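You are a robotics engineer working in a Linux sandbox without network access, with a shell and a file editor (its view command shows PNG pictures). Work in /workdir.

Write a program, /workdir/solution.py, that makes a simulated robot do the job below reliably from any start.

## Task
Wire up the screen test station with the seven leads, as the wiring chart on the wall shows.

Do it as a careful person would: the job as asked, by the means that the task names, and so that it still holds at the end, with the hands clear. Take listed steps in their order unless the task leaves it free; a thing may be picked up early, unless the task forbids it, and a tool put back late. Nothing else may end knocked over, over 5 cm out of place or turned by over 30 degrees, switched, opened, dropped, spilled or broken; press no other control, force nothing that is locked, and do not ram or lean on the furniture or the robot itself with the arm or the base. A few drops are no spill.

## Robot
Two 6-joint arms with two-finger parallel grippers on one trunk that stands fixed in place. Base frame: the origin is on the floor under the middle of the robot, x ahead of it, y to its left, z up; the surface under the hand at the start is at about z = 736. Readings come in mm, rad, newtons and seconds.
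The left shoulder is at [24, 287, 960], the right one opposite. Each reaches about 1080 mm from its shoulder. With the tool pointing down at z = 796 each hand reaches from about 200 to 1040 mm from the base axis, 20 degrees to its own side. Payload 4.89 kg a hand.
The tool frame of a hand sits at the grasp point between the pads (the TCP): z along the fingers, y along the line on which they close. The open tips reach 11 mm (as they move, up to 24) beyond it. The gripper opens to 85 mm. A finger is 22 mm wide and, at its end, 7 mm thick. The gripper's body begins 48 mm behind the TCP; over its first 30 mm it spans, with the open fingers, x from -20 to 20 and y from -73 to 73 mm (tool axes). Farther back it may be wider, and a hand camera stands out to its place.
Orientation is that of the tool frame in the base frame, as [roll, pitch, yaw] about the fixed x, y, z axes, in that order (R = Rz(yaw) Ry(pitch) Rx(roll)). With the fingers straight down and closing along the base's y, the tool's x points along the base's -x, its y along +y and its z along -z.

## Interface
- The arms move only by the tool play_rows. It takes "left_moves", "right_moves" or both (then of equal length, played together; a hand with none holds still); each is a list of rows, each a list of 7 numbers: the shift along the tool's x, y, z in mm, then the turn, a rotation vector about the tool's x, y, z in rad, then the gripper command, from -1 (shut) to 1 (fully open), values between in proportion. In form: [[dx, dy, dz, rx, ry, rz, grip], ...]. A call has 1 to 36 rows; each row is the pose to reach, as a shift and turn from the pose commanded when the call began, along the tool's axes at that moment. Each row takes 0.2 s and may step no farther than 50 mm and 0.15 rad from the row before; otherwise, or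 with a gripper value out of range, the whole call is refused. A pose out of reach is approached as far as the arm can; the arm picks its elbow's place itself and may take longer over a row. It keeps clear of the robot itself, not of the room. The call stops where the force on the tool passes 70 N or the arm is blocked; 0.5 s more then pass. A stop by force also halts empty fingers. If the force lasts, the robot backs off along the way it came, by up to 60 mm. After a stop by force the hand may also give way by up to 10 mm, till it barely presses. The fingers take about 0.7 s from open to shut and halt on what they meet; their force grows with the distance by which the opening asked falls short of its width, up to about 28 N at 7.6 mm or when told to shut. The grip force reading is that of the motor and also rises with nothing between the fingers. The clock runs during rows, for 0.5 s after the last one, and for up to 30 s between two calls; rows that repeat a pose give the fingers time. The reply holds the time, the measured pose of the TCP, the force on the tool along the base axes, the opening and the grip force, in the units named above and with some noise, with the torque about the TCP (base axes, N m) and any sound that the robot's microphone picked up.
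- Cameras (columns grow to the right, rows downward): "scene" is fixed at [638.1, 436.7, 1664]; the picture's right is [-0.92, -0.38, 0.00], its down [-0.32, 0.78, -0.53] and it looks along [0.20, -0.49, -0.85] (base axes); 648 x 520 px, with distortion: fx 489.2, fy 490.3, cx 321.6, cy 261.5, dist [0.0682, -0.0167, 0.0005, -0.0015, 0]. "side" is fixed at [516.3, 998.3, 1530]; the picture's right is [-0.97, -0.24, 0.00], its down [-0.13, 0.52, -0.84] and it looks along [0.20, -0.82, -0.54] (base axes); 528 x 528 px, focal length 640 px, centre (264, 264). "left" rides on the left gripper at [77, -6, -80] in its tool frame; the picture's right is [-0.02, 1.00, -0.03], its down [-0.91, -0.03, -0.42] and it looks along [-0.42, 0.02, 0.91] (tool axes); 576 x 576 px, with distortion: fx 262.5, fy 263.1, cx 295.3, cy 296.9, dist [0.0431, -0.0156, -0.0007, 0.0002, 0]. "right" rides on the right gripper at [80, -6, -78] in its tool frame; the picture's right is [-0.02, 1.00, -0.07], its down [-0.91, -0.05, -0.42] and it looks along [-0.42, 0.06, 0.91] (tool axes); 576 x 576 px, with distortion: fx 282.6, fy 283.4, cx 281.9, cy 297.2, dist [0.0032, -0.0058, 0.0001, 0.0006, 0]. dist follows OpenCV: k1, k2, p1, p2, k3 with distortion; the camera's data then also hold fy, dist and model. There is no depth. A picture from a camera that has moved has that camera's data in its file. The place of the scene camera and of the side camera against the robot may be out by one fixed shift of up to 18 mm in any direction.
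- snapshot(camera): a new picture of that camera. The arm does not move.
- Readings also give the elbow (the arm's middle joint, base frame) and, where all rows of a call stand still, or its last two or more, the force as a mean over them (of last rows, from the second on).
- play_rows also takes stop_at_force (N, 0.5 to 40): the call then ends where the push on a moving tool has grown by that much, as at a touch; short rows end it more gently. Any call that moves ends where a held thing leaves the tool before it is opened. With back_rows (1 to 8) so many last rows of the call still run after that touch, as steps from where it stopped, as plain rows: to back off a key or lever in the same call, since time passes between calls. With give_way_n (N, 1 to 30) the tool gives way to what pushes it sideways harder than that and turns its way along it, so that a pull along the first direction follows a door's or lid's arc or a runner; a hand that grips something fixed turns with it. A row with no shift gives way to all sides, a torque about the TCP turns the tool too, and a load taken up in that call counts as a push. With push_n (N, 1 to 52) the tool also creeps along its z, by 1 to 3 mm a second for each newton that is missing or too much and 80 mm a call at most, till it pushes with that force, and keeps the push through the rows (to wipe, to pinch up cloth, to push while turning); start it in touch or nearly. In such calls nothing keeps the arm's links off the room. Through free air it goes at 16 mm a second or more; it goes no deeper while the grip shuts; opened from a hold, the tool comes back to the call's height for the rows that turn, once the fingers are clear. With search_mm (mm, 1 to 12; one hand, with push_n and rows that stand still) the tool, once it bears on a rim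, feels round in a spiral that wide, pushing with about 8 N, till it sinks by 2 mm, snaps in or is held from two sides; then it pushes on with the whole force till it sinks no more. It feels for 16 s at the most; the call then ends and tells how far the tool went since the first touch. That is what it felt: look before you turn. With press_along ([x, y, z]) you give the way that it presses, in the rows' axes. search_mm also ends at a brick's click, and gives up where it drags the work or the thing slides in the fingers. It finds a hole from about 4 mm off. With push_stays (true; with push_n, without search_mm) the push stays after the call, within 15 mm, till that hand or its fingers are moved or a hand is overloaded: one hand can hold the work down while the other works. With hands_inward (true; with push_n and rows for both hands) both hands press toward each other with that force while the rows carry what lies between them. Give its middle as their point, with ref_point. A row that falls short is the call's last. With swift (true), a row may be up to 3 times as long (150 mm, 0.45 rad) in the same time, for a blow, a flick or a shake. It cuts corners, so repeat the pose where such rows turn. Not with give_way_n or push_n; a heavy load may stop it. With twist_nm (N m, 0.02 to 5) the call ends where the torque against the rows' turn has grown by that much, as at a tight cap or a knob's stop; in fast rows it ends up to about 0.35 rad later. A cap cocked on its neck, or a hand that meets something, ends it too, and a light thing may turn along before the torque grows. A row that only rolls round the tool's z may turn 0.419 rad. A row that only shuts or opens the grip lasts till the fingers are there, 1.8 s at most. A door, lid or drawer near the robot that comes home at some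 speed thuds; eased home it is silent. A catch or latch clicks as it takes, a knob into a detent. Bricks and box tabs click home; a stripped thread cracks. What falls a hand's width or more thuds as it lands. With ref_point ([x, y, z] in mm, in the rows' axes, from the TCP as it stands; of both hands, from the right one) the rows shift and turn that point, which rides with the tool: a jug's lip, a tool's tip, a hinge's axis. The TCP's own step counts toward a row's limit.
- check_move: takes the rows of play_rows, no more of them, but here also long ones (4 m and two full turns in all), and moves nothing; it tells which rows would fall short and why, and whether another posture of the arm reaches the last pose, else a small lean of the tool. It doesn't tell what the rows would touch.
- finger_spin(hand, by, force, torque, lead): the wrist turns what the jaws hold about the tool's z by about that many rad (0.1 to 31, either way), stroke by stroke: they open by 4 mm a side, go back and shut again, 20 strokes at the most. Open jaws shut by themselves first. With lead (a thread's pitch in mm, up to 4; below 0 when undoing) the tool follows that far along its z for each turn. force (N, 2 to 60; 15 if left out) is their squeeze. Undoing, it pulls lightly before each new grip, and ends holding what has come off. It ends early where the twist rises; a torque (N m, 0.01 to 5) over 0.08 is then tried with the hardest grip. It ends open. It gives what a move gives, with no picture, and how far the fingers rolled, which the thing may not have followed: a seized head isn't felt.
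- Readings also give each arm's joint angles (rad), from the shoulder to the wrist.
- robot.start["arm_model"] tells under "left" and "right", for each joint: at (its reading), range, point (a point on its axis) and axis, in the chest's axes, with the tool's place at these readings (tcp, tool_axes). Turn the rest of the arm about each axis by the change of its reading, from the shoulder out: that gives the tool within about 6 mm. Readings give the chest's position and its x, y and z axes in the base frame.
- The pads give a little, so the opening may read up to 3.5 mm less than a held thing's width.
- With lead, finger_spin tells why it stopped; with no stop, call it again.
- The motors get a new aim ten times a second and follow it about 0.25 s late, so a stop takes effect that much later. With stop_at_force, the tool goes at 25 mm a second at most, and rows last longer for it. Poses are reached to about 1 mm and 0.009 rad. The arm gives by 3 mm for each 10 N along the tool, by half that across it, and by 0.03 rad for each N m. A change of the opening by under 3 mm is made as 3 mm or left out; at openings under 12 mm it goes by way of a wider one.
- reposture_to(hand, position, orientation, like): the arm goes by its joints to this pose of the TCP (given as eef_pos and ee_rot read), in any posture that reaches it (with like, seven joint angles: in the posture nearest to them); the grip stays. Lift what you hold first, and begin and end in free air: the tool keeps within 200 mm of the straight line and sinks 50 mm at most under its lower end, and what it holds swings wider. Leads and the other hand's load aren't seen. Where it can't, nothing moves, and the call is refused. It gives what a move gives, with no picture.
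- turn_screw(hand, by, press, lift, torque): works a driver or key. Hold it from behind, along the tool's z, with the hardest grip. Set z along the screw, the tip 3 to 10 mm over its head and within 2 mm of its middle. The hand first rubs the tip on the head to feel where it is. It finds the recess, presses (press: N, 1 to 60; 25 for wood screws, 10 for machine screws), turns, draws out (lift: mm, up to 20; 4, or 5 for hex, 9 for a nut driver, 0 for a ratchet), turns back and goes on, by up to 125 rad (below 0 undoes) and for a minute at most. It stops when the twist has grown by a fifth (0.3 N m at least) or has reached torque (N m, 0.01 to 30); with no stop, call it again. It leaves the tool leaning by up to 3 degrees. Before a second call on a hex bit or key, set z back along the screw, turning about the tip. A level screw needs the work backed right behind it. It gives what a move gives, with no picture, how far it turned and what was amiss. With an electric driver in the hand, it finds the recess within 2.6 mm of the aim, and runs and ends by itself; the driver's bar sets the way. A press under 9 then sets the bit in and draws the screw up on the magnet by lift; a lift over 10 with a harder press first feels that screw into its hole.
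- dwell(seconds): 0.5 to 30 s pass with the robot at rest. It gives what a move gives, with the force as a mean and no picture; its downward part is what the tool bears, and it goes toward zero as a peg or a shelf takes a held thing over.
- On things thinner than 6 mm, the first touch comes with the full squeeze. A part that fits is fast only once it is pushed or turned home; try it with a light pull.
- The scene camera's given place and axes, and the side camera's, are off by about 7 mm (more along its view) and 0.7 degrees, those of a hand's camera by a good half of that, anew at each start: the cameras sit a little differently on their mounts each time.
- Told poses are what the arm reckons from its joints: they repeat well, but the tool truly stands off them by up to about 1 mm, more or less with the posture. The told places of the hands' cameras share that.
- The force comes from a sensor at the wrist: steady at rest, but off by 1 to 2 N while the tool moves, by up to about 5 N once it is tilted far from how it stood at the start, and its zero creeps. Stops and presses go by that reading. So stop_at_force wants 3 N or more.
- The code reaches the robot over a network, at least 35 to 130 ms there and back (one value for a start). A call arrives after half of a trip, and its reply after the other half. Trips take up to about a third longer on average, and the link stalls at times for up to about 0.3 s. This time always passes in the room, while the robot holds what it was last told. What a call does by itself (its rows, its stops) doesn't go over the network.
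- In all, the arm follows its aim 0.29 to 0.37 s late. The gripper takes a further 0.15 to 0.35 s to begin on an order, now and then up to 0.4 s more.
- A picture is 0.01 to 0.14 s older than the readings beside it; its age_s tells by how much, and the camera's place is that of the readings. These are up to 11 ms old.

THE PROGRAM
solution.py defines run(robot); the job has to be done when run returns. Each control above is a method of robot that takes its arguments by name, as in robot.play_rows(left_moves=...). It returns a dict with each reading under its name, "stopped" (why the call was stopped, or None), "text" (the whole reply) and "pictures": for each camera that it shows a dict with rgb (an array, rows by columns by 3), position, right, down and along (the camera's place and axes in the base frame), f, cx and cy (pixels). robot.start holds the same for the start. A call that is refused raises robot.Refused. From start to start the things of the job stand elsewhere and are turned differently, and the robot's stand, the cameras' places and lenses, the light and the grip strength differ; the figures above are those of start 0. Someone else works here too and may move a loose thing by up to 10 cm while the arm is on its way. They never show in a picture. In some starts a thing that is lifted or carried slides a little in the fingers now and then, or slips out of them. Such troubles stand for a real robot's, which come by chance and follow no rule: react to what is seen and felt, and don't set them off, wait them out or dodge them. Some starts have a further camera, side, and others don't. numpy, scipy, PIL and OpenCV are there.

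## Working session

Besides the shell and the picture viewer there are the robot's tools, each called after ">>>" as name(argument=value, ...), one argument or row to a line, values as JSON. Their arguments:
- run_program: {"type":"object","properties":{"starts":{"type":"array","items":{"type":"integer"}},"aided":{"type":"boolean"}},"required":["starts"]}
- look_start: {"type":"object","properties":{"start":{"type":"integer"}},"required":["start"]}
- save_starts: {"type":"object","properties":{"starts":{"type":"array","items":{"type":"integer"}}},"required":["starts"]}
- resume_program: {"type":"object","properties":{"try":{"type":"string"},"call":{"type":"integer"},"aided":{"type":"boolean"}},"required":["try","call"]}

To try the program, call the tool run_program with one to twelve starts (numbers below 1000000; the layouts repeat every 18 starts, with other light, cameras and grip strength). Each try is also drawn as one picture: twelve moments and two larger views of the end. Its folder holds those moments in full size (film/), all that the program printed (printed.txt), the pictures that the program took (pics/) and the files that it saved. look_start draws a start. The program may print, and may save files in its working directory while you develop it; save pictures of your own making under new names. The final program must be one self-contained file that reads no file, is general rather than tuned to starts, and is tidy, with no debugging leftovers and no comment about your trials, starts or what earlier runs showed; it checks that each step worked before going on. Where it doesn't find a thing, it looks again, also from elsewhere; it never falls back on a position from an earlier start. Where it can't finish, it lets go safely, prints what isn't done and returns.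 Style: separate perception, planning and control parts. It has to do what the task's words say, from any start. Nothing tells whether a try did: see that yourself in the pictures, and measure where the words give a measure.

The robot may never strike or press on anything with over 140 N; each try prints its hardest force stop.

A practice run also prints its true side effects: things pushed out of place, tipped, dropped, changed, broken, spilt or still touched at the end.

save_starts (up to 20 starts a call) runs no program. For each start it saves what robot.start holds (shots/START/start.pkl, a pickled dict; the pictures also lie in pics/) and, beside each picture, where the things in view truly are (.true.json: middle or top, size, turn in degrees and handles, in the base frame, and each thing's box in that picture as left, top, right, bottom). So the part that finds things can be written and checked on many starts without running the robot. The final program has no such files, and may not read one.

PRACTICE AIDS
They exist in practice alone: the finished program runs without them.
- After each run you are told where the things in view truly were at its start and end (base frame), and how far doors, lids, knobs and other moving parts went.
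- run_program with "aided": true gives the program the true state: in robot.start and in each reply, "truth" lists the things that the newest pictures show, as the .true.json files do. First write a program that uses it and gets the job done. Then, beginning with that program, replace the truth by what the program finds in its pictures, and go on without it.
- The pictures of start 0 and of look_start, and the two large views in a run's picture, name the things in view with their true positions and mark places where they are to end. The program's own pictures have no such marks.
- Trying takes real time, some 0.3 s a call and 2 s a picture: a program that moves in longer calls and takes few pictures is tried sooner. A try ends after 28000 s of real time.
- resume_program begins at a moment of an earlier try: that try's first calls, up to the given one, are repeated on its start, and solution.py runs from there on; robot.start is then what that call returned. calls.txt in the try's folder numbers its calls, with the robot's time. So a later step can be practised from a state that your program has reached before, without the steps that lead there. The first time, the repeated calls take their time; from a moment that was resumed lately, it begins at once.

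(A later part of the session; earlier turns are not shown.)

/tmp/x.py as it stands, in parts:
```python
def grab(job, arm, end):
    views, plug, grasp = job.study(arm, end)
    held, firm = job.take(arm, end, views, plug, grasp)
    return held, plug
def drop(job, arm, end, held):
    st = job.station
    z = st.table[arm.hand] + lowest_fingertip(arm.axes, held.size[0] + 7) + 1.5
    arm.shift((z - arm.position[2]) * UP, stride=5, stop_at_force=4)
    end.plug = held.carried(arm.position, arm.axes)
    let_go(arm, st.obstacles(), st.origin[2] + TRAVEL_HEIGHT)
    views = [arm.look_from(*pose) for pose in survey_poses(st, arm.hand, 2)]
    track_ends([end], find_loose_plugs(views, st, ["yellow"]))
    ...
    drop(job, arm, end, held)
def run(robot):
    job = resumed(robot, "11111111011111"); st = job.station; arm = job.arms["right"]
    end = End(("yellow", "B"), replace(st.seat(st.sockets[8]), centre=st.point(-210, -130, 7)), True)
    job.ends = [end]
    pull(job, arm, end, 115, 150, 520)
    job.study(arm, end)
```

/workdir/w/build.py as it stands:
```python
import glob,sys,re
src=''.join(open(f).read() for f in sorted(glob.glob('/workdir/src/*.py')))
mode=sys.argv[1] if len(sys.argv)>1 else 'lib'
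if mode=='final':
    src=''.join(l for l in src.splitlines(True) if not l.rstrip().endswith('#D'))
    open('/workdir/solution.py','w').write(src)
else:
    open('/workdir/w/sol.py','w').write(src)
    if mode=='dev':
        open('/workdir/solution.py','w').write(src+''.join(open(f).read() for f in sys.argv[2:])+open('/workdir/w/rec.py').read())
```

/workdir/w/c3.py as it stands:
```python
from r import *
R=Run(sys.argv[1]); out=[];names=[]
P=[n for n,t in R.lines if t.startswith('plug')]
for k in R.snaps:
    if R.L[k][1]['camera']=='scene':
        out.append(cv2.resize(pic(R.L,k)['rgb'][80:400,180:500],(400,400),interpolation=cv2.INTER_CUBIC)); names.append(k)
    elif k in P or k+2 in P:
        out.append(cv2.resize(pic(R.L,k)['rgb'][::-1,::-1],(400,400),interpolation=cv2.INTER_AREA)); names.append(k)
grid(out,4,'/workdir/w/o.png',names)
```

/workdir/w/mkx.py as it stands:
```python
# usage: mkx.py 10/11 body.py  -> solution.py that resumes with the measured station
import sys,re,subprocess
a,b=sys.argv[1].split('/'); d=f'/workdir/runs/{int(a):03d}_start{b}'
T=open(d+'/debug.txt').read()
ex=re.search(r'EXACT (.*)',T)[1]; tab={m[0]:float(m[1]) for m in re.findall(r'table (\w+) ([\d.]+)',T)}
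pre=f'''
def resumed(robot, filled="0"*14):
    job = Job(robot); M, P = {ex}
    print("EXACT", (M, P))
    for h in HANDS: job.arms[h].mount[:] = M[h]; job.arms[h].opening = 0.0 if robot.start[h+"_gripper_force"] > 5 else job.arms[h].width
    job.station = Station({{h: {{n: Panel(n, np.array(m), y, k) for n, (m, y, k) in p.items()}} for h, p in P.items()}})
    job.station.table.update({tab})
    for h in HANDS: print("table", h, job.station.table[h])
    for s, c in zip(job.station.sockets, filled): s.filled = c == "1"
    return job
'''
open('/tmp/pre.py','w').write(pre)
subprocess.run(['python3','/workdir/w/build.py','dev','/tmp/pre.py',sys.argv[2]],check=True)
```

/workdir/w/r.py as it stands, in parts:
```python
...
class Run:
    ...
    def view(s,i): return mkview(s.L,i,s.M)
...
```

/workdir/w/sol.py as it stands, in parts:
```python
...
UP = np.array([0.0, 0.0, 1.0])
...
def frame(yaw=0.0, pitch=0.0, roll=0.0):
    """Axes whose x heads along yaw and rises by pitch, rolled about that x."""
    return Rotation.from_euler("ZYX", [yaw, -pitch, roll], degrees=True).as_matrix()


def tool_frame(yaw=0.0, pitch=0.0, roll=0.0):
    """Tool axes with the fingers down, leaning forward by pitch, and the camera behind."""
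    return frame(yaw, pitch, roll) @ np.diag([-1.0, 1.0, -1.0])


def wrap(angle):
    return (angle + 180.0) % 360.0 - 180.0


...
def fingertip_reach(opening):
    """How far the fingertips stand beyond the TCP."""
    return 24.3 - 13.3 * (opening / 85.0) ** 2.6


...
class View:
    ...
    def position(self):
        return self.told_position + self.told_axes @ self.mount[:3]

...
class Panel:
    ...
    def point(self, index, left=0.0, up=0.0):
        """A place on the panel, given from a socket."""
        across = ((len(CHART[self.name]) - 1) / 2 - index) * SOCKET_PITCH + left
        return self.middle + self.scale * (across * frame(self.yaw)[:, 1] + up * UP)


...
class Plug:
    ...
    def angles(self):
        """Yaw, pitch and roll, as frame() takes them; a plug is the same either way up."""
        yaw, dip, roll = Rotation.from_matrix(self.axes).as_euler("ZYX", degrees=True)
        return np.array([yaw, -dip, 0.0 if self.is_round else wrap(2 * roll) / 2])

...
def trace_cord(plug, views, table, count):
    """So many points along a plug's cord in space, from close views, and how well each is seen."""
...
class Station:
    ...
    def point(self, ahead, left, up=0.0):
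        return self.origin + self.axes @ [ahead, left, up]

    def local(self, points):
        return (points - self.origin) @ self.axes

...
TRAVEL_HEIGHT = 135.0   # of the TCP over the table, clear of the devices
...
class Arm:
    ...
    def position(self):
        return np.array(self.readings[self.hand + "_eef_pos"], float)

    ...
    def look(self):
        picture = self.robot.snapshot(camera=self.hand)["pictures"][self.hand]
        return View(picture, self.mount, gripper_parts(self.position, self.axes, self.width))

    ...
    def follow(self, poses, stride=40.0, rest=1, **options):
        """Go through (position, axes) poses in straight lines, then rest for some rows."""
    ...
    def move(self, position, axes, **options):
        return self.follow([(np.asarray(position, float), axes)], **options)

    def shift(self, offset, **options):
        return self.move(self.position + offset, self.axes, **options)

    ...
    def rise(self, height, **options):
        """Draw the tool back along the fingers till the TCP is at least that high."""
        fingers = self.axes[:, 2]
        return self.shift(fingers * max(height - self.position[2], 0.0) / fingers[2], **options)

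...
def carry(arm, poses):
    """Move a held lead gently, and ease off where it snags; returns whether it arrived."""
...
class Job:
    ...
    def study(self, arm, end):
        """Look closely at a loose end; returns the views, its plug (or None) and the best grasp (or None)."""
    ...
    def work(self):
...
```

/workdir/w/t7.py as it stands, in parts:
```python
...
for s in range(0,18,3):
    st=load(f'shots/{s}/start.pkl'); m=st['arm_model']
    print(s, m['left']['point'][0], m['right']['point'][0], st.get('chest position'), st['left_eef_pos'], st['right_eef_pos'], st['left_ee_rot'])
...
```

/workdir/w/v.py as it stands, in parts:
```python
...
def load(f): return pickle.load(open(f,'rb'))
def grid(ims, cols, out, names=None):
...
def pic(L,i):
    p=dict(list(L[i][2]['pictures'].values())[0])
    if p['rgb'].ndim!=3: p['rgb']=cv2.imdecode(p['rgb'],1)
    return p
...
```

>>> resume_program(
  try="020_start31",
  call=1262,
)

```text
start 31: the program ran to its end; ended at 2041 s after 34 calls; force stops 0; side effects: none; picture: runs/022_start31/film.png
truly, at the start (base frame, mm): blue video lead middle [636.0, 187.0, 743.0]; blue plug middle [725.0, 255.0, 746.0], turned -88.0 degrees; blue plug middle [760.0, 229.0, 746.0], turned -59.0 degrees; red power lead middle [624.0, 69.0, 744.0]; red plug middle [742.0, 108.0, 746.0], turned -81.0 degrees; red plug middle [747.0, 64.0, 746.0], turned -83.0 degrees; yellow touch lead middle [596.0, 42.0, 744.0]; yellow plug middle [721.0, 22.0, 746.0], turned -110.0 degrees; yellow plug middle [698.0, -28.0, 745.0], turned -109.0 degrees; blue video lead middle [637.0, -69.0, 743.0]; blue plug middle [754.0, -140.0, 746.0], turned -131.0 degrees; blue plug middle [715.0, -132.0, 746.0],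 turned -104.0 degrees; red power lead middle [582.0, -148.0, 743.0]; red plug middle [704.0, -170.0, 746.0], turned -111.0 degrees; red plug middle [688.0, -213.0, 746.0], turned -111.0 degrees; green meter lead middle [497.0, -321.0, 745.0]
truly, at the end (base frame, mm): blue video lead middle [709.0, 135.0, 762.0]; blue plug middle [815.0, 177.0, 778.0], turned -96.0 degrees; blue plug middle [797.0, 15.0, 778.0], turned -97.0 degrees; red power lead middle [701.0, 103.0, 758.0]; red plug middle [820.0, 216.0, 778.0], turned -96.0 degrees; red plug middle [793.0, -23.0, 778.0], turned -97.0 degrees; yellow touch lead middle [700.0, 125.0, 762.0]; yellow plug middle [811.0, 137.0, 779.0], turned -96.0 degrees; yellow plug middle [801.0, 54.0, 778.0], turned -97.0 degrees; blue video lead middle [674.0, -174.0, 758.0]; blue plug middle [784.0, -100.0, 778.0], turned -97.0 degrees; blue plug middle [761.0, -299.0, 778.0], turned -99.0 degrees; red power lead middle [676.0, -185.0, 760.0]; red plug middle [788.0, -62.0, 778.0], turned -94.0 degrees; red plug middle [757.0, -339.0, 778.0], turned -98.0 degrees; green meter lead middle [663.0, -262.0, 759.0]
real 81 cpu 6
```

```bash
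cd /workdir/w && grep "plug \|!\|held\|>>" ../runs/022_start31/debug.txt | cut -c1-130; python3 c3.py 22/31
```

```text
[8 1986s] plug [-210.3 -130.5   14.6] [ 63.6 -26.5 -84.9] 0.94 hold -3 False 6.8 [  0.   20.  -20.3]
[15 2001s] held [-2.8  0.3 18.7] width 9.5/15.2 False
[16 2012s]    >> stopped in row 28 (right hand): the force on the tool changed by as much as was asked; the commanded pose now lie
[16 2012s] ! pulled 448.1521888500641 [ 1.6 -1.8  1.2]
[34 2041s] plug [-398.   -23.3   10.1] [132.6 -10.5  89.6] 0.9 hold -3 False 6.0 None
```

View /workdir/w/o.png

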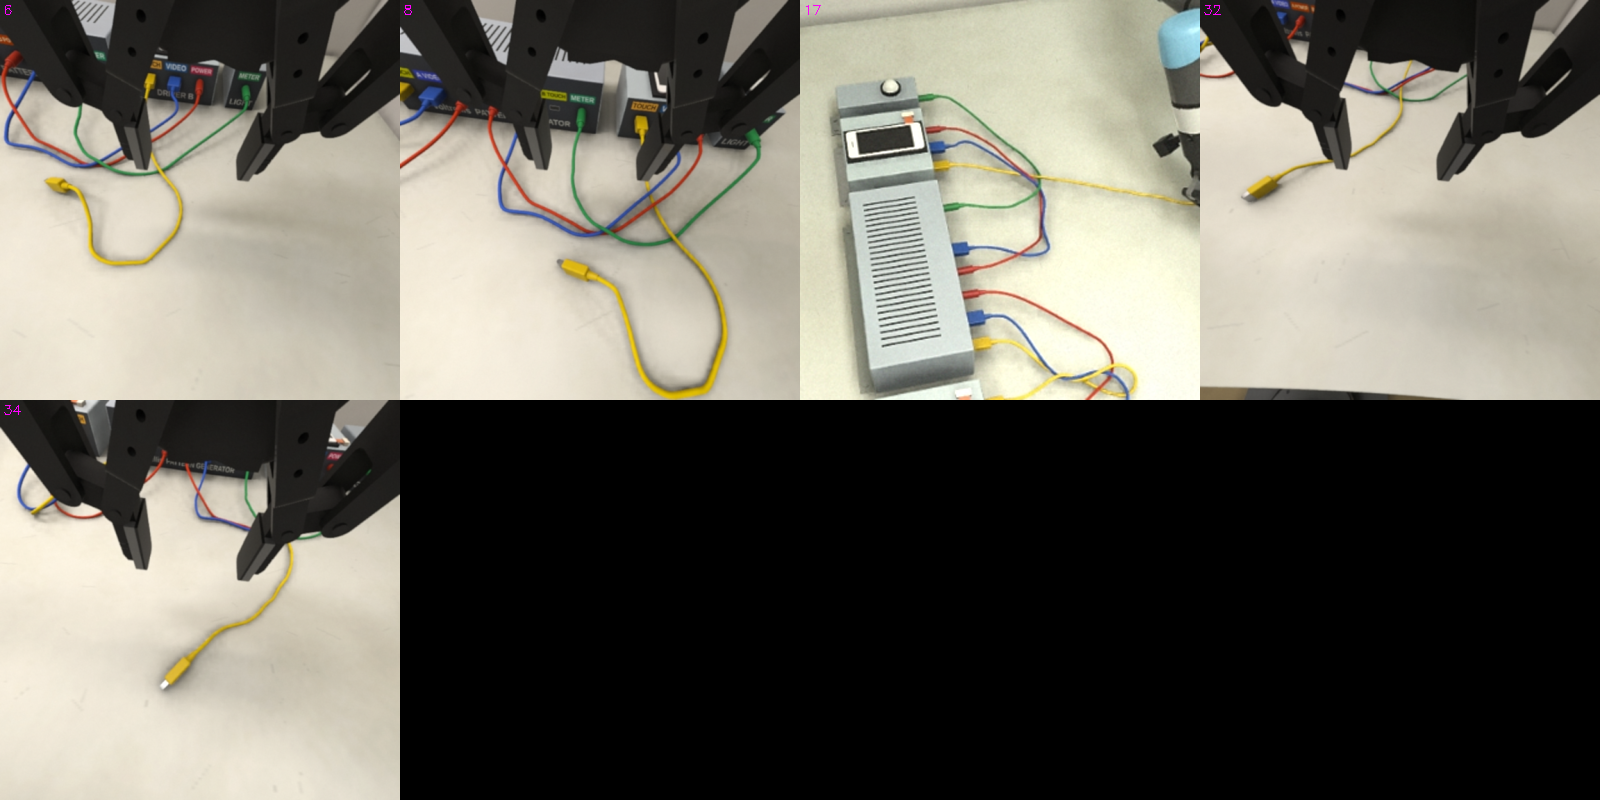

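```bash
cd /workdir/w && python3 - <<'E'
t=open('x5.py').read()
t=t.replace('def run(robot):','''def work(job, arm, end, roll, path):
    held, plug = grab(job, arm, end); st = job.station
    def pose(u, v, h, heading):
        axes = frame(heading, 0, roll) @ tool_frame(0, min(4 - plug.angles[1], 20))
        return st.point(u, v, h) - axes @ held.centre, axes
    print("! worked", carry(arm, [(arm.position + 25 * UP, arm.axes)] + [pose(*p) for p in path]), arm.force)
    drop(job, arm, end, held)
def run(robot):''')
open('x5.py','w').write(t)
E
sed 's/VARIANT/[work(job, arm, end, 42, [(-250,-100,40,60),(-410,-40,40,80),(-230,-90,40,20)]) for k in range(2)]/' x5.py > /tmp/x.py && python3 mkx.py 20/31 /tmp/x.py && echo built
```

```text
built
```

>>> resume_program(
  try="020_start31",
  call=1262,
)

```text
start 31: the program ran to its end; ended at 2096 s after 52 calls; force stops 0; side effects: none; picture: runs/023_start31/film.png
truly, at the start (base frame, mm): blue video lead middle [636.0, 187.0, 743.0]; blue plug middle [725.0, 255.0, 746.0], turned -88.0 degrees; blue plug middle [760.0, 229.0, 746.0], turned -59.0 degrees; red power lead middle [624.0, 69.0, 744.0]; red plug middle [742.0, 108.0, 746.0], turned -81.0 degrees; red plug middle [747.0, 64.0, 746.0], turned -83.0 degrees; yellow touch lead middle [596.0, 42.0, 744.0]; yellow plug middle [721.0, 22.0, 746.0], turned -110.0 degrees; yellow plug middle [698.0, -28.0, 745.0], turned -109.0 degrees; blue video lead middle [637.0, -69.0, 743.0]; blue plug middle [754.0, -140.0, 746.0], turned -131.0 degrees; blue plug middle [715.0, -132.0, 746.0], turned -104.0 degrees; red power lead middle [582.0, -148.0, 743.0]; red plug middle [704.0, -170.0, 746.0], turned -111.0 degrees; red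 plug middle [688.0, -213.0, 746.0], turned -111.0 degrees; green meter lead middle [497.0, -321.0, 745.0]
truly, at the end (base frame, mm): blue video lead middle [709.0, 135.0, 762.0]; blue plug middle [815.0, 177.0, 778.0], turned -96.0 degrees; blue plug middle [797.0, 15.0, 778.0], turned -97.0 degrees; red power lead middle [701.0, 103.0, 758.0]; red plug middle [820.0, 216.0, 778.0], turned -96.0 degrees; red plug middle [793.0, -23.0, 778.0], turned -97.0 degrees; yellow touch lead middle [700.0, 125.0, 762.0]; yellow plug middle [811.0, 137.0, 779.0], turned -96.0 degrees; yellow plug middle [801.0, 54.0, 778.0], turned -97.0 degrees; blue video lead middle [672.0, -177.0, 757.0]; blue plug middle [784.0, -100.0, 778.0], turned -97.0 degrees; blue plug middle [761.0, -299.0, 778.0], turned -99.0 degrees; red power lead middle [674.0, -189.0, 759.0]; red plug middle [788.0, -62.0, 778.0], turned -94.0 degrees; red plug middle [757.0, -339.0, 778.0], turned -98.0 degrees; green meter lead middle [662.0, -263.0, 759.0]
real 168 cpu 7
```

```bash
cd /workdir/w && grep "plug \|!\|held\|>>" ../runs/023_start31/debug.txt | cut -c1-130; python3 c3.py 23/31
```

```text
[8 1986s] plug [-210.3 -130.2   14.7] [ 63.8 -26.  -85. ] 0.94 hold -3 False 6.7 None
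[12 1996s] held [-1.7  1.1 18.8] width 9.5/15.2 False
[13 2013s] ! worked True [-0.3 -0.5 -0.2]
[30 2041s] plug [-236.   -76.1   10.5] [ 29.2 -11.5 -89.3] 0.93 hold -3 False 6.0 None
[34 2050s] held [-2.2  0.3 18. ] width 9.2/15.2 False
[35 2068s] ! worked True [-0.3 -0.8  0.1]
[52 2095s] plug [-235.8  -78.7   10. ] [ 21.6  -7.4 -87.6] 0.93 hold -3 False 6.0 None
```

```bash
cd /workdir/w && python3 - <<'E'
t=open('x5.py').read()
t=t.replace('def run(robot):','''def rub(job, arm, end, way, at=3):
    views, plug, grasp = job.study(arm, end); st = job.station
    course, seen = trace_cord(plug, views, st.table[arm.hand], 12)
    d = course[0] - course[5]; heading = np.degrees(np.arctan2(d[1], d[0]))
    axes = tool_frame(wrap(2 * (heading + 90)) / 2)
    spot = np.append(course[at][:2], st.table[arm.hand] + fingertip_reach(0))
    print("! rub", heading, st.local(course[:8])[:, 2])
    arm.opening = 0.0
    arm.follow([(spot + h * UP, axes) for h in (110, 50)])
    arm.move(spot + 7 * UP, axes, stride=5, stop_at_force=5)
    idle = arm.force
    for _ in range(8):
        arm.shift(-1.2 * UP); print("! down", (arm.position - spot)[2].round(1), arm.force - idle)
        if (arm.force - idle)[2] > 6: break
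    print("plugview"); arm.look()
    for _ in range(3):
        arm.move(arm.position + way / 3 * frame(heading)[:, 1] - 0.1 * (8 - (arm.force - idle)[2]) * UP, axes, stride=2); arm.look()
        print("plug! slid", (arm.position - spot)[2].round(1), arm.force - idle)
    arm.rise(st.origin[2] + TRAVEL_HEIGHT); arm.opening = 60
    end.plug = plug
def run(robot):''')
open('x5.py','w').write(t)
E
sed 's/VARIANT/rub(job, arm, end, -17); rub(job, arm, end, 17)/' x5.py > /tmp/x.py && python3 mkx.py 20/31 /tmp/x.py && echo built
```

```text
built
```

>>> resume_program(
  try="020_start31",
  call=1262,
)

```text
start 31: the program ran to its end; ended at 2040 s after 52 calls; force stops 0; side effects: none; picture: runs/024_start31/film.png
truly, at the start (base frame, mm): blue video lead middle [636.0, 187.0, 743.0]; blue plug middle [725.0, 255.0, 746.0], turned -88.0 degrees; blue plug middle [760.0, 229.0, 746.0], turned -59.0 degrees; red power lead middle [624.0, 69.0, 744.0]; red plug middle [742.0, 108.0, 746.0], turned -81.0 degrees; red plug middle [747.0, 64.0, 746.0], turned -83.0 degrees; yellow touch lead middle [596.0, 42.0, 744.0]; yellow plug middle [721.0, 22.0, 746.0], turned -110.0 degrees; yellow plug middle [698.0, -28.0, 745.0], turned -109.0 degrees; blue video lead middle [637.0, -69.0, 743.0]; blue plug middle [754.0, -140.0, 746.0], turned -131.0 degrees; blue plug middle [715.0, -132.0, 746.0], turned -104.0 degrees; red power lead middle [582.0, -148.0, 743.0]; red plug middle [704.0, -170.0, 746.0], turned -111.0 degrees; red plug middle [688.0, -213.0, 746.0], turned -111.0 degrees; green meter lead middle [497.0, -321.0, 745.0]
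truly, at the end (base frame, mm): blue video lead middle [709.0, 135.0, 762.0]; blue plug middle [815.0, 177.0, 778.0], turned -96.0 degrees; blue plug middle [797.0, 15.0, 778.0], turned -97.0 degrees; red power lead middle [701.0, 103.0, 758.0]; red plug middle [820.0, 216.0, 778.0], turned -96.0 degrees; red plug middle [793.0, -23.0, 778.0], turned -97.0 degrees; yellow touch lead middle [700.0, 125.0, 762.0]; yellow plug middle [811.0, 137.0, 779.0], turned -96.0 degrees; yellow plug middle [801.0, 54.0, 778.0], turned -97.0 degrees; blue video lead middle [672.0, -178.0, 758.0]; blue plug middle [784.0, -100.0, 778.0], turned -97.0 degrees; blue plug middle [761.0, -299.0, 778.0], turned -99.0 degrees; red power lead middle [674.0, -190.0, 758.0]; red plug middle [788.0, -63.0, 778.0], turned -94.0 degrees; red plug middle [757.0, -339.0, 778.0], turned -98.0 degrees; green meter lead middle [662.0, -264.0, 758.0]
real 86 cpu 7
```

```bash
cd /workdir/w && grep "plug \|!\|held\|>>" ../runs/024_start31/debug.txt | cut -c1-130; cat > c4.py <<'E'
from r import *
R=Run(sys.argv[1]); S=[k for k in R.snaps if R.L[k][1]['camera']!='scene' and R.view(k).position[2]-R.st.origin[2]<150]
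if len(sys.argv)>2: S=[k for k in S if int(sys.argv[2])<=k<=int(sys.argv[3])]
grid([pic(R.L,k)['rgb'][::-1,::-1][110:390,130:450] for k in S],4,'/workdir/w/o.png',S)
E
python3 c4.py 24/31
```

```text
[8 1986s] plug [-210.3 -130.4   14.7] [ 63.5 -26.7 -85.1] 0.93 hold -6.5 False 7.2 None
[8 1986s] ! rub 48.96282947920844 [24.9 26.2 26.9 27.1 27.3 26.9 26.  24.6]
[11 1994s] ! down 6.4 [ 0.1  0.2 -0.4]
[12 1995s] ! down 4.6 [ 0.3 -0.2  0.2]
[13 1996s] ! down 3.6 [ 0.1 -0.4  0.3]
[14 1997s] ! down 3.3 [-0.4 -0.1  2.1]
[15 1998s] ! down 2.9 [-1.  -0.4  4.9]
[16 2000s] ! down 2.8 [ 0.2 -1.3  7. ]
[19 2001s] plug! slid 2.8 [-3.8  3.4  7.9]
[21 2003s] plug! slid 2.8 [-2.4  2.9  8.1]
[23 2005s] plug! slid 2.7 [-3.6  3.2  8.9]
[30 2013s] plug [-200.7 -127.8   14.2] [ 69.4 -24.2 -78.5] 0.93 hold -10 False 7.7 [  0.   22.  -17.5]
[30 2013s] ! rub 50.052308061349315 [23.5 25.1 26.3 26.8 27.4 27.4 26.9 25.8]
[33 2021s] ! down 6.7 [ 0.5 -0.1  0. ]
[34 2022s] ! down 4.8 [-0.1  0.4 -0.5]
[35 2023s] ! down 3.9 [-0.1  0.2 -0.8]
[36 2024s] ! down 3.2 [-0.4  0.2  1.4]
[37 2026s] ! down 3.0 [-0.9  0.   4. ]
[38 2027s] ! down 2.9 [-1.6 -0.3  6.4]
[41 2028s] plug! slid 3.1 [ 3.  -1.9  5.6]
[43 2030s] plug! slid 2.9 [ 2.4 -2.1  5.7]
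[45 2032s] plug! slid 2.8 [ 3.9 -1.4  6. ]
[52 2040s] plug [-219.6 -112.3   13.6] [ 79.8 -22.  -82.2] 0.92 hold -3 False 6.0 None
```

View /workdir/w/o.png

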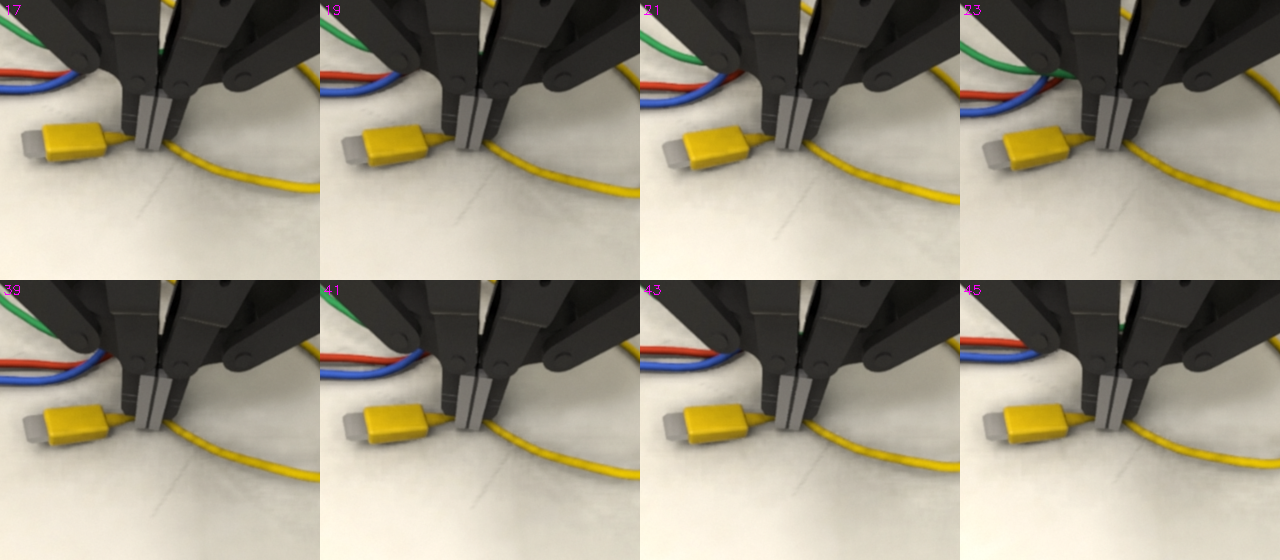

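```bash
cd /workdir/w && python3 - <<'E'
import pickle,glob
s=pickle.load(open(glob.glob('/workdir/shots/*/start.pkl')[0],'rb'))
m=s['arm_model']['right']
print([(j['at'],j['range']) for j in (m['joints'] if isinstance(m,dict) else m)])
t=open('x5.py').read()
t=t.replace('def run(robot):','''def spin(job, arm, end, angle, h, u=-230, v=-110, tip=0):
    held, plug = grab(job, arm, end); st = job.station
    def pose(h, heading, roll=0):
        axes = frame(heading, 0, roll) @ tool_frame(0, 8)
        return st.point(u, v, h) - axes @ held.centre, axes
    y = 25
    print("! spun", carry(arm, [(arm.position + 45 * UP, arm.axes), pose(62, y)] + [pose(h, y + angle * k) for k in (0, .5, 1)]), arm.force, arm.readings["right_joint angles"])
    arm.robot.snapshot(camera="scene")
    print("! spun", carry(arm, [pose(h, y + angle * k) for k in (.5, 0)] + [pose(62, y, tip)]), arm.force)
    arm.robot.snapshot(camera="scene")
    drop(job, arm, end, held)
def run(robot):''')
open('x5.py','w').write(t)
E
sed 's/VARIANT/spin(job, arm, end, 270, 200)/' x5.py > /tmp/x.py && python3 mkx.py 20/31 /tmp/x.py && echo built
```

```text
builtTraceback (most recent call last):
  File "<stdin>", line 4, in <module>
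KeyError: 'joints'
```

>>> resume_program(
  try="020_start31",
  call=1262,
)

```text
start 31: the program crashed; ended at 1978 s after 2 calls; force stops 0; side effects: none; picture: runs/025_start31/film.png
truly, at the start (base frame, mm): blue video lead middle [636.0, 187.0, 743.0]; blue plug middle [725.0, 255.0, 746.0], turned -88.0 degrees; blue plug middle [760.0, 229.0, 746.0], turned -59.0 degrees; red power lead middle [624.0, 69.0, 744.0]; red plug middle [742.0, 108.0, 746.0], turned -81.0 degrees; red plug middle [747.0, 64.0, 746.0], turned -83.0 degrees; yellow touch lead middle [596.0, 42.0, 744.0]; yellow plug middle [721.0, 22.0, 746.0], turned -110.0 degrees; yellow plug middle [698.0, -28.0, 745.0], turned -109.0 degrees; blue video lead middle [637.0, -69.0, 743.0]; blue plug middle [754.0, -140.0, 746.0], turned -131.0 degrees; blue plug middle [715.0, -132.0, 746.0], turned -104.0 degrees; red power lead middle [582.0, -148.0, 743.0]; red plug middle [704.0, -170.0, 746.0], turned -111.0 degrees; red plug middle [688.0, -213.0, 746.0], turned -111.0 degrees; green meter lead middle [497.0, -321.0, 745.0]
truly, at the end (base frame, mm): blue video lead middle [709.0, 135.0, 762.0]; blue plug middle [815.0, 177.0, 778.0], turned -96.0 degrees; blue plug middle [797.0, 15.0, 778.0], turned -97.0 degrees; red power lead middle [701.0, 103.0, 758.0]; red plug middle [820.0, 216.0, 778.0], turned -96.0 degrees; red plug middle [793.0, -23.0, 778.0], turned -97.0 degrees; yellow touch lead middle [700.0, 125.0, 762.0]; yellow plug middle [811.0, 137.0, 779.0], turned -96.0 degrees; yellow plug middle [801.0, 54.0, 778.0], turned -97.0 degrees; blue video lead middle [672.0, -178.0, 758.0]; blue plug middle [784.0, -100.0, 778.0], turned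 -97.0 degrees; blue plug middle [761.0, -299.0, 778.0], turned -99.0 degrees; red power lead middle [674.0, -190.0, 758.0]; red plug middle [788.0, -63.0, 778.0], turned -94.0 degrees; red plug middle [757.0, -339.0, 778.0], turned -98.0 degrees; green meter lead middle [662.0, -264.0, 758.0]
Traceback (most recent call last):
  File "solution.py", line 1783, in run
    _run(rec)
    ~~~~^^^^^
  File "solution.py", line 1757, in run
    spin(job, arm, end, 270, 200)
    ^^^^
NameError: name 'spin' is not defined. Did you mean: 'span'?
```

```bash
cd /workdir/w && grep "plug \|!\|held\|>>" ../runs/025_start31/debug.txt | cut -c1-150; python3 c3.py 25/31
```

```text
Traceback (most recent call last):
  File "/workdir/w/c3.py", line 9, in <module>
    grid(out,4,'/workdir/w/o.png',names)
    ~~~~^^^^^^^^^^^^^^^^^^^^^^^^^^^^^^^^
  File "/workdir/w/v.py", line 5, in grid
    h=max(i.shape[0] for i in ims); w=max(i.shape[1] for i in ims)
ValueError: max() iterable argument is empty
```

View /workdir/w/o.png

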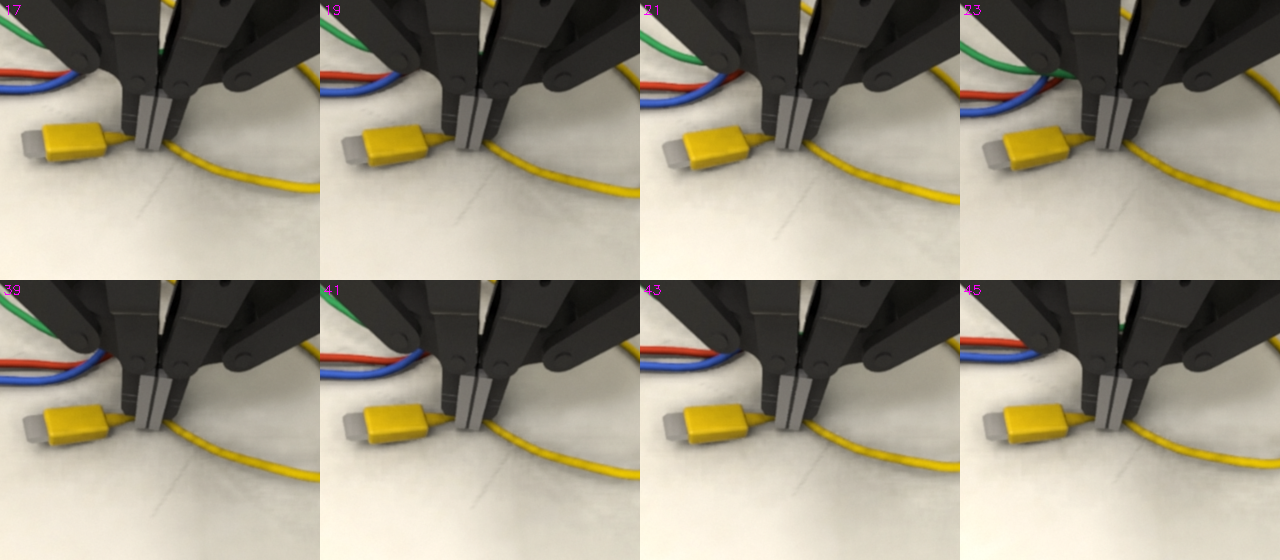

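```bash
cd /workdir/w && python3 - <<'E'
t=open('x5.py').read()
t=t.replace('def run(robot):','''def spin(job, arm, end, angle, h, u=-230, v=-110, tip=0):
    held, plug = grab(job, arm, end); st = job.station
    def pose(h, heading, roll=0):
        axes = frame(heading, 0, roll) @ tool_frame(0, 8)
        return st.point(u, v, h) - axes @ held.centre, axes
    y = 25
    print("! spun", carry(arm, [(arm.position + 45 * UP, arm.axes), pose(62, y)] + [pose(h, y + angle * k) for k in (0, .5, 1)]), arm.force, arm.readings["right_joint angles"])
    arm.robot.snapshot(camera="scene")
    print("! spun", carry(arm, [pose(h, y + angle * k) for k in (.5, 0)] + [pose(62, y, tip)]), arm.force)
    arm.robot.snapshot(camera="scene")
    drop(job, arm, end, held)
def run(robot):''')
open('x5.py','w').write(t)
import pickle,glob,re
s=pickle.load(open(glob.glob('/workdir/shots/*/start.pkl')[0],'rb'))
print(re.findall(r"'range': .{1,110}",str(s['arm_model']['right']))[-2:], [k for k in s if 'joint' in k])
E
sed 's/VARIANT/spin(job, arm, end, 270, 200)/' x5.py > /tmp/x.py && python3 mkx.py 20/31 /tmp/x.py && echo built
```

```text
["'range': [[-2.96706, 2.96706], [-1.65806, 1.95477], [0.0, 0.0], [0.03491, 2.86234], [-1.15192, 4.76475], [-2.96706, 2.9"] ['left_joint angles', 'right_joint angles']
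built
```

```bash
cd /workdir/w && python3 -c "
import pickle,glob
s=pickle.load(open(glob.glob('/workdir/shots/*/start.pkl')[0],'rb'))
print(s['arm_model']['right']['range'],s['arm_model']['left']['range'][-1],s['arm_model']['right']['axis'][-1])"
```

```text
[[-2.96706, 2.96706], [-1.65806, 1.95477], [0.0, 0.0], [0.03491, 2.86234], [-1.15192, 4.76475], [-2.96706, 2.96706], [-3.05433, 3.05433]] [-3.05433, 3.05433] [0.0014, 0.0013, -1.0]
```

```bash
cd /workdir/w && sed 's/VARIANT/spin(job, arm, end, -175, 200); spin(job, arm, end, 160, 200)/' x5.py > /tmp/x.py && python3 mkx.py 20/31 /tmp/x.py && echo built
```

```text
built
```

>>> resume_program(
  try="020_start31",
  call=1262,
)

```text
start 31: the program ran to its end; ended at 2113 s after 61 calls; force stops 0; side effects: none; picture: runs/026_start31/film.png
truly, at the start (base frame, mm): blue video lead middle [636.0, 187.0, 743.0]; blue plug middle [725.0, 255.0, 746.0], turned -88.0 degrees; blue plug middle [760.0, 229.0, 746.0], turned -59.0 degrees; red power lead middle [624.0, 69.0, 744.0]; red plug middle [742.0, 108.0, 746.0], turned -81.0 degrees; red plug middle [747.0, 64.0, 746.0], turned -83.0 degrees; yellow touch lead middle [596.0, 42.0, 744.0]; yellow plug middle [721.0, 22.0, 746.0], turned -110.0 degrees; yellow plug middle [698.0, -28.0, 745.0], turned -109.0 degrees; blue video lead middle [637.0, -69.0, 743.0]; blue plug middle [754.0, -140.0, 746.0], turned -131.0 degrees; blue plug middle [715.0, -132.0, 746.0], turned -104.0 degrees; red power lead middle [582.0, -148.0, 743.0]; red plug middle [704.0, -170.0, 746.0], turned -111.0 degrees; red plug middle [688.0, -213.0, 746.0], turned -111.0 degrees; green meter lead middle [497.0, -321.0, 745.0]
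truly, at the end (base frame, mm): blue video lead middle [709.0, 135.0, 762.0]; blue plug middle [815.0, 177.0, 778.0], turned -96.0 degrees; blue plug middle [797.0, 15.0, 778.0], turned -97.0 degrees; red power lead middle [701.0, 103.0, 758.0]; red plug middle [820.0, 216.0, 778.0], turned -96.0 degrees; red plug middle [793.0, -23.0, 778.0], turned -97.0 degrees; yellow touch lead middle [700.0, 125.0, 762.0]; yellow plug middle [811.0, 137.0, 779.0], turned -96.0 degrees; yellow plug middle [801.0, 54.0, 778.0], turned -97.0 degrees; blue video lead middle [672.0, -178.0, 758.0]; blue plug middle [784.0, -100.0, 778.0], turned -97.0 degrees; blue plug middle [761.0, -299.0, 778.0], turned -99.0 degrees; red power lead middle [675.0, -188.0, 759.0]; red plug middle [788.0, -62.0, 778.0], turned -94.0 degrees; red plug middle [757.0, -339.0, 778.0], turned -98.0 degrees; green meter lead middle [662.0, -263.0, 759.0]
real 166 cpu 8
```

```bash
cd /workdir/w && grep "plug \|!\|held\|>>" ../runs/026_start31/debug.txt | cut -c1-150; python3 c3.py 26/31
```

```text
[8 1986s] plug [-210.3 -130.4   14.7] [ 63.5 -26.7 -85.1] 0.93 hold -6.5 False 7.2 None
[12 1996s] held [-5.1 -0.3 20.5] width 9.5/15.2 False
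[14 2012s] ! spun True [ 0.5 -0.5  0.6] [0.276, 0.326, 0.0, 1.637, 1.827, 1.606, 2.89]
[17 2024s] ! spun True [0.1 0.  0.4]
[19 2028s]    >> stopped in row 12 (right hand): the force on the tool changed by as much as was asked; the commanded pose now lies on the row's line,
[35 2051s] plug [-224.7 -104.3   17.9] [ 29.8 -37.8  52.1] 0.9 hold -3 False 6.0 None
[39 2061s] held [-2.3 -0.2 19.1] width 16.5/15.1 False
[41 2075s] ! spun True [ 0.4 -0.7  0. ] [0.248, 0.312, 0.0, 1.66, 1.836, 1.548, -2.986]
[43 2086s] ! spun True [ 0.1 -0.2  0.1]
[45 2089s]    >> stopped in row 11 (right hand): the force on the tool changed by as much as was asked; the commanded pose now lies on the row's line,
[61 2112s] plug [-227.3 -108.6   19.1] [ 41.4 -42.7  53. ] 0.89 hold -3 False 6.0 None
```

View /workdir/w/o.png

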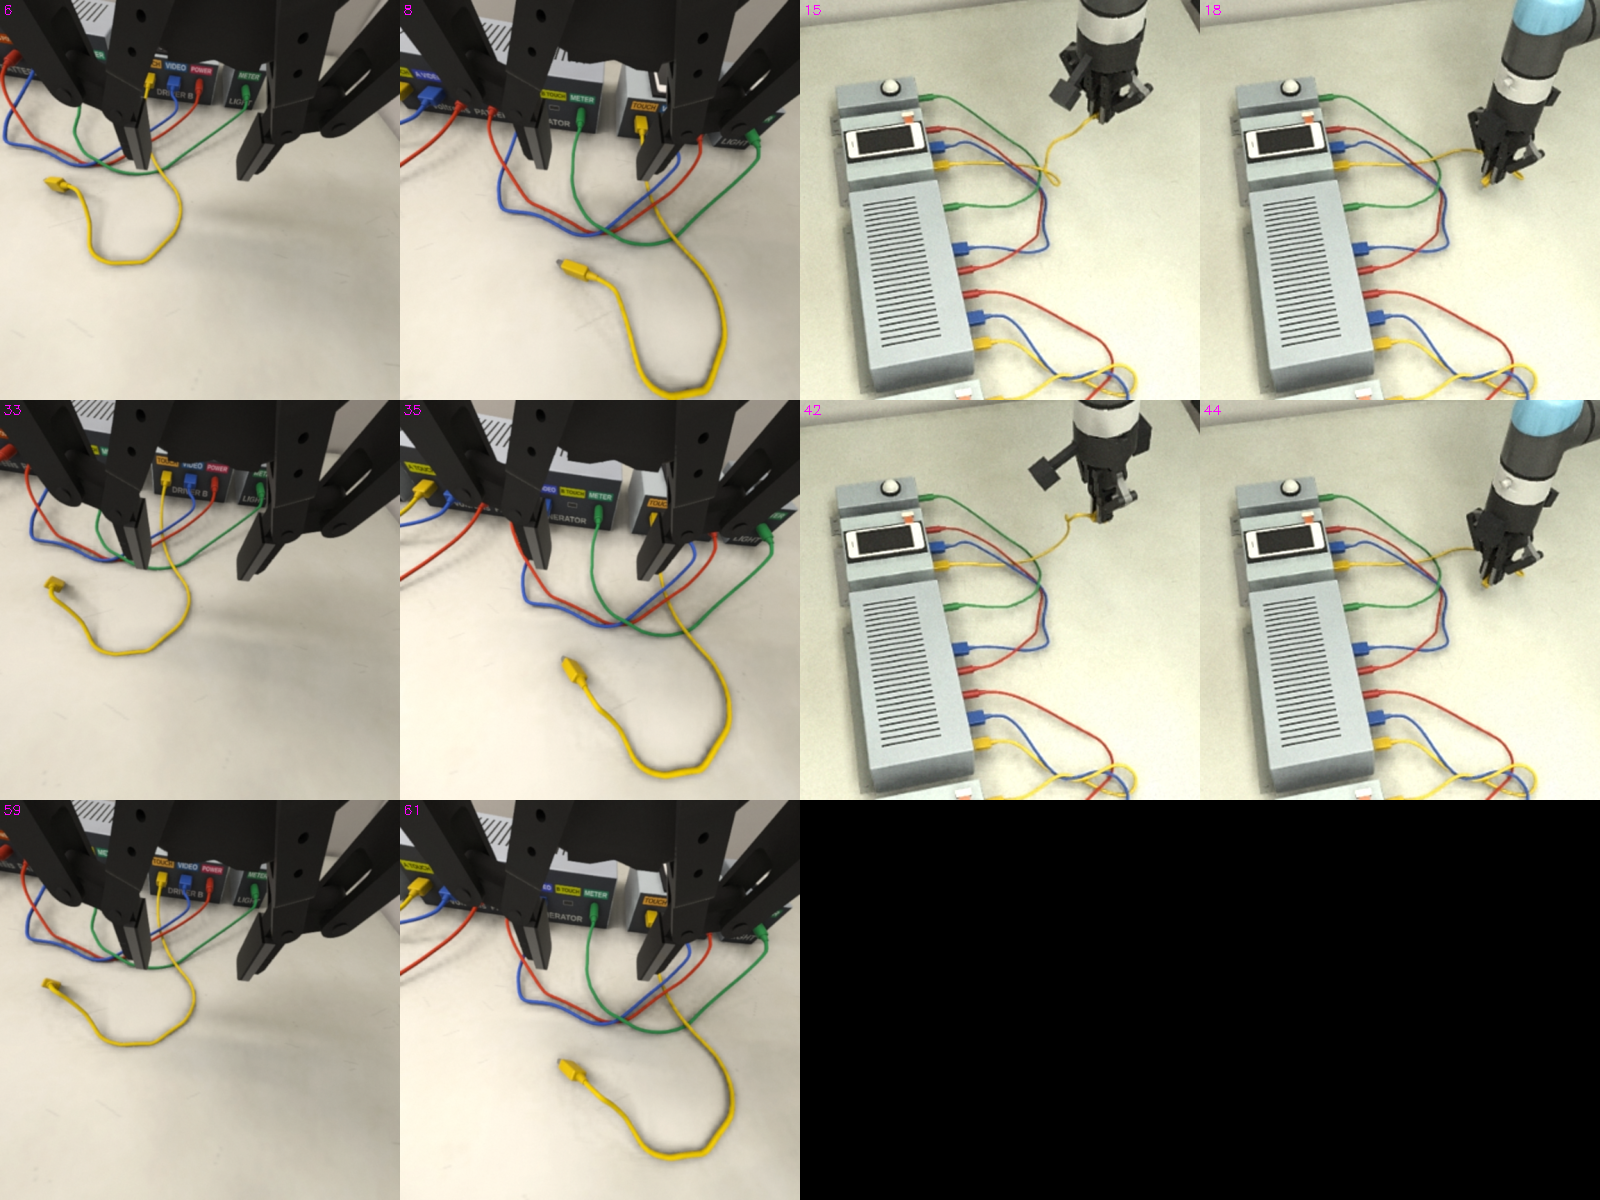

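```bash
cd /workdir/w && sed -i 's/axes = frame(heading, 0, roll) @ tool_frame(0, 8)/axes = frame(heading, 0, roll) @ tool_frame(0, 35 if h > 100 else 20)/' x5.py && sed 's/VARIANT/spin(job, arm, end, -175, 250)/' x5.py > /tmp/x.py && python3 mkx.py 20/31 /tmp/x.py && echo built
```

```text
built
```

>>> resume_program(
  try="020_start31",
  call=1262,
)

```text
start 31: the program ran to its end; ended at 2060 s after 38 calls; force stops 0; side effects: none; picture: runs/027_start31/film.png
truly, at the start (base frame, mm): blue video lead middle [636.0, 187.0, 743.0]; blue plug middle [725.0, 255.0, 746.0], turned -88.0 degrees; blue plug middle [760.0, 229.0, 746.0], turned -59.0 degrees; red power lead middle [624.0, 69.0, 744.0]; red plug middle [742.0, 108.0, 746.0], turned -81.0 degrees; red plug middle [747.0, 64.0, 746.0], turned -83.0 degrees; yellow touch lead middle [596.0, 42.0, 744.0]; yellow plug middle [721.0, 22.0, 746.0], turned -110.0 degrees; yellow plug middle [698.0, -28.0, 745.0], turned -109.0 degrees; blue video lead middle [637.0, -69.0, 743.0]; blue plug middle [754.0, -140.0, 746.0], turned -131.0 degrees; blue plug middle [715.0, -132.0, 746.0], turned -104.0 degrees; red power lead middle [582.0, -148.0, 743.0]; red plug middle [704.0, -170.0, 746.0], turned -111.0 degrees; red plug middle [688.0, -213.0, 746.0], turned -111.0 degrees; green meter lead middle [497.0, -321.0, 745.0]
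truly, at the end (base frame, mm): blue video lead middle [709.0, 135.0, 762.0]; blue plug middle [815.0, 177.0, 778.0], turned -96.0 degrees; blue plug middle [797.0, 15.0, 778.0], turned -97.0 degrees; red power lead middle [701.0, 103.0, 758.0]; red plug middle [820.0, 216.0, 778.0], turned -96.0 degrees; red plug middle [793.0, -23.0, 778.0], turned -97.0 degrees; yellow touch lead middle [700.0, 125.0, 762.0]; yellow plug middle [811.0, 137.0, 779.0], turned -96.0 degrees; yellow plug middle [801.0, 54.0, 778.0], turned -97.0 degrees; blue video lead middle [672.0, -178.0, 757.0]; blue plug middle [784.0, -100.0, 778.0], turned -97.0 degrees; blue plug middle [761.0, -299.0, 778.0], turned -99.0 degrees; red power lead middle [674.0, -189.0, 759.0]; red plug middle [788.0, -63.0, 778.0], turned -94.0 degrees; red plug middle [757.0, -339.0, 778.0], turned -98.0 degrees; green meter lead middle [662.0, -264.0, 758.0]
real 104 cpu 6
```

```bash
cd /workdir/w && grep "plug \|!\|held\|>>" ../runs/027_start31/debug.txt | cut -c1-150; python3 c3.py 27/31
```

```text
[8 1986s] plug [-210.3 -130.4   14.6] [ 63.5 -26.2 -86.5] 0.94 hold -3 False 6.8 [  0.   20.  -20.2]
[15 2000s] held [-3.5 -0.4 18.6] width 9.5/15.2 False
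[17 2018s] ! spun True [ 1.4 -1.2  1.3] [0.316, 0.6, 0.0, 1.103, 1.103, 1.689, 2.972]
[20 2032s] ! spun True [ 0.   0.2 -0.6]
[38 2060s] plug [-220.6  -98.8   16.2] [ 30.8 -33.2  51. ] 0.91 hold -3 False 6.0 None
```

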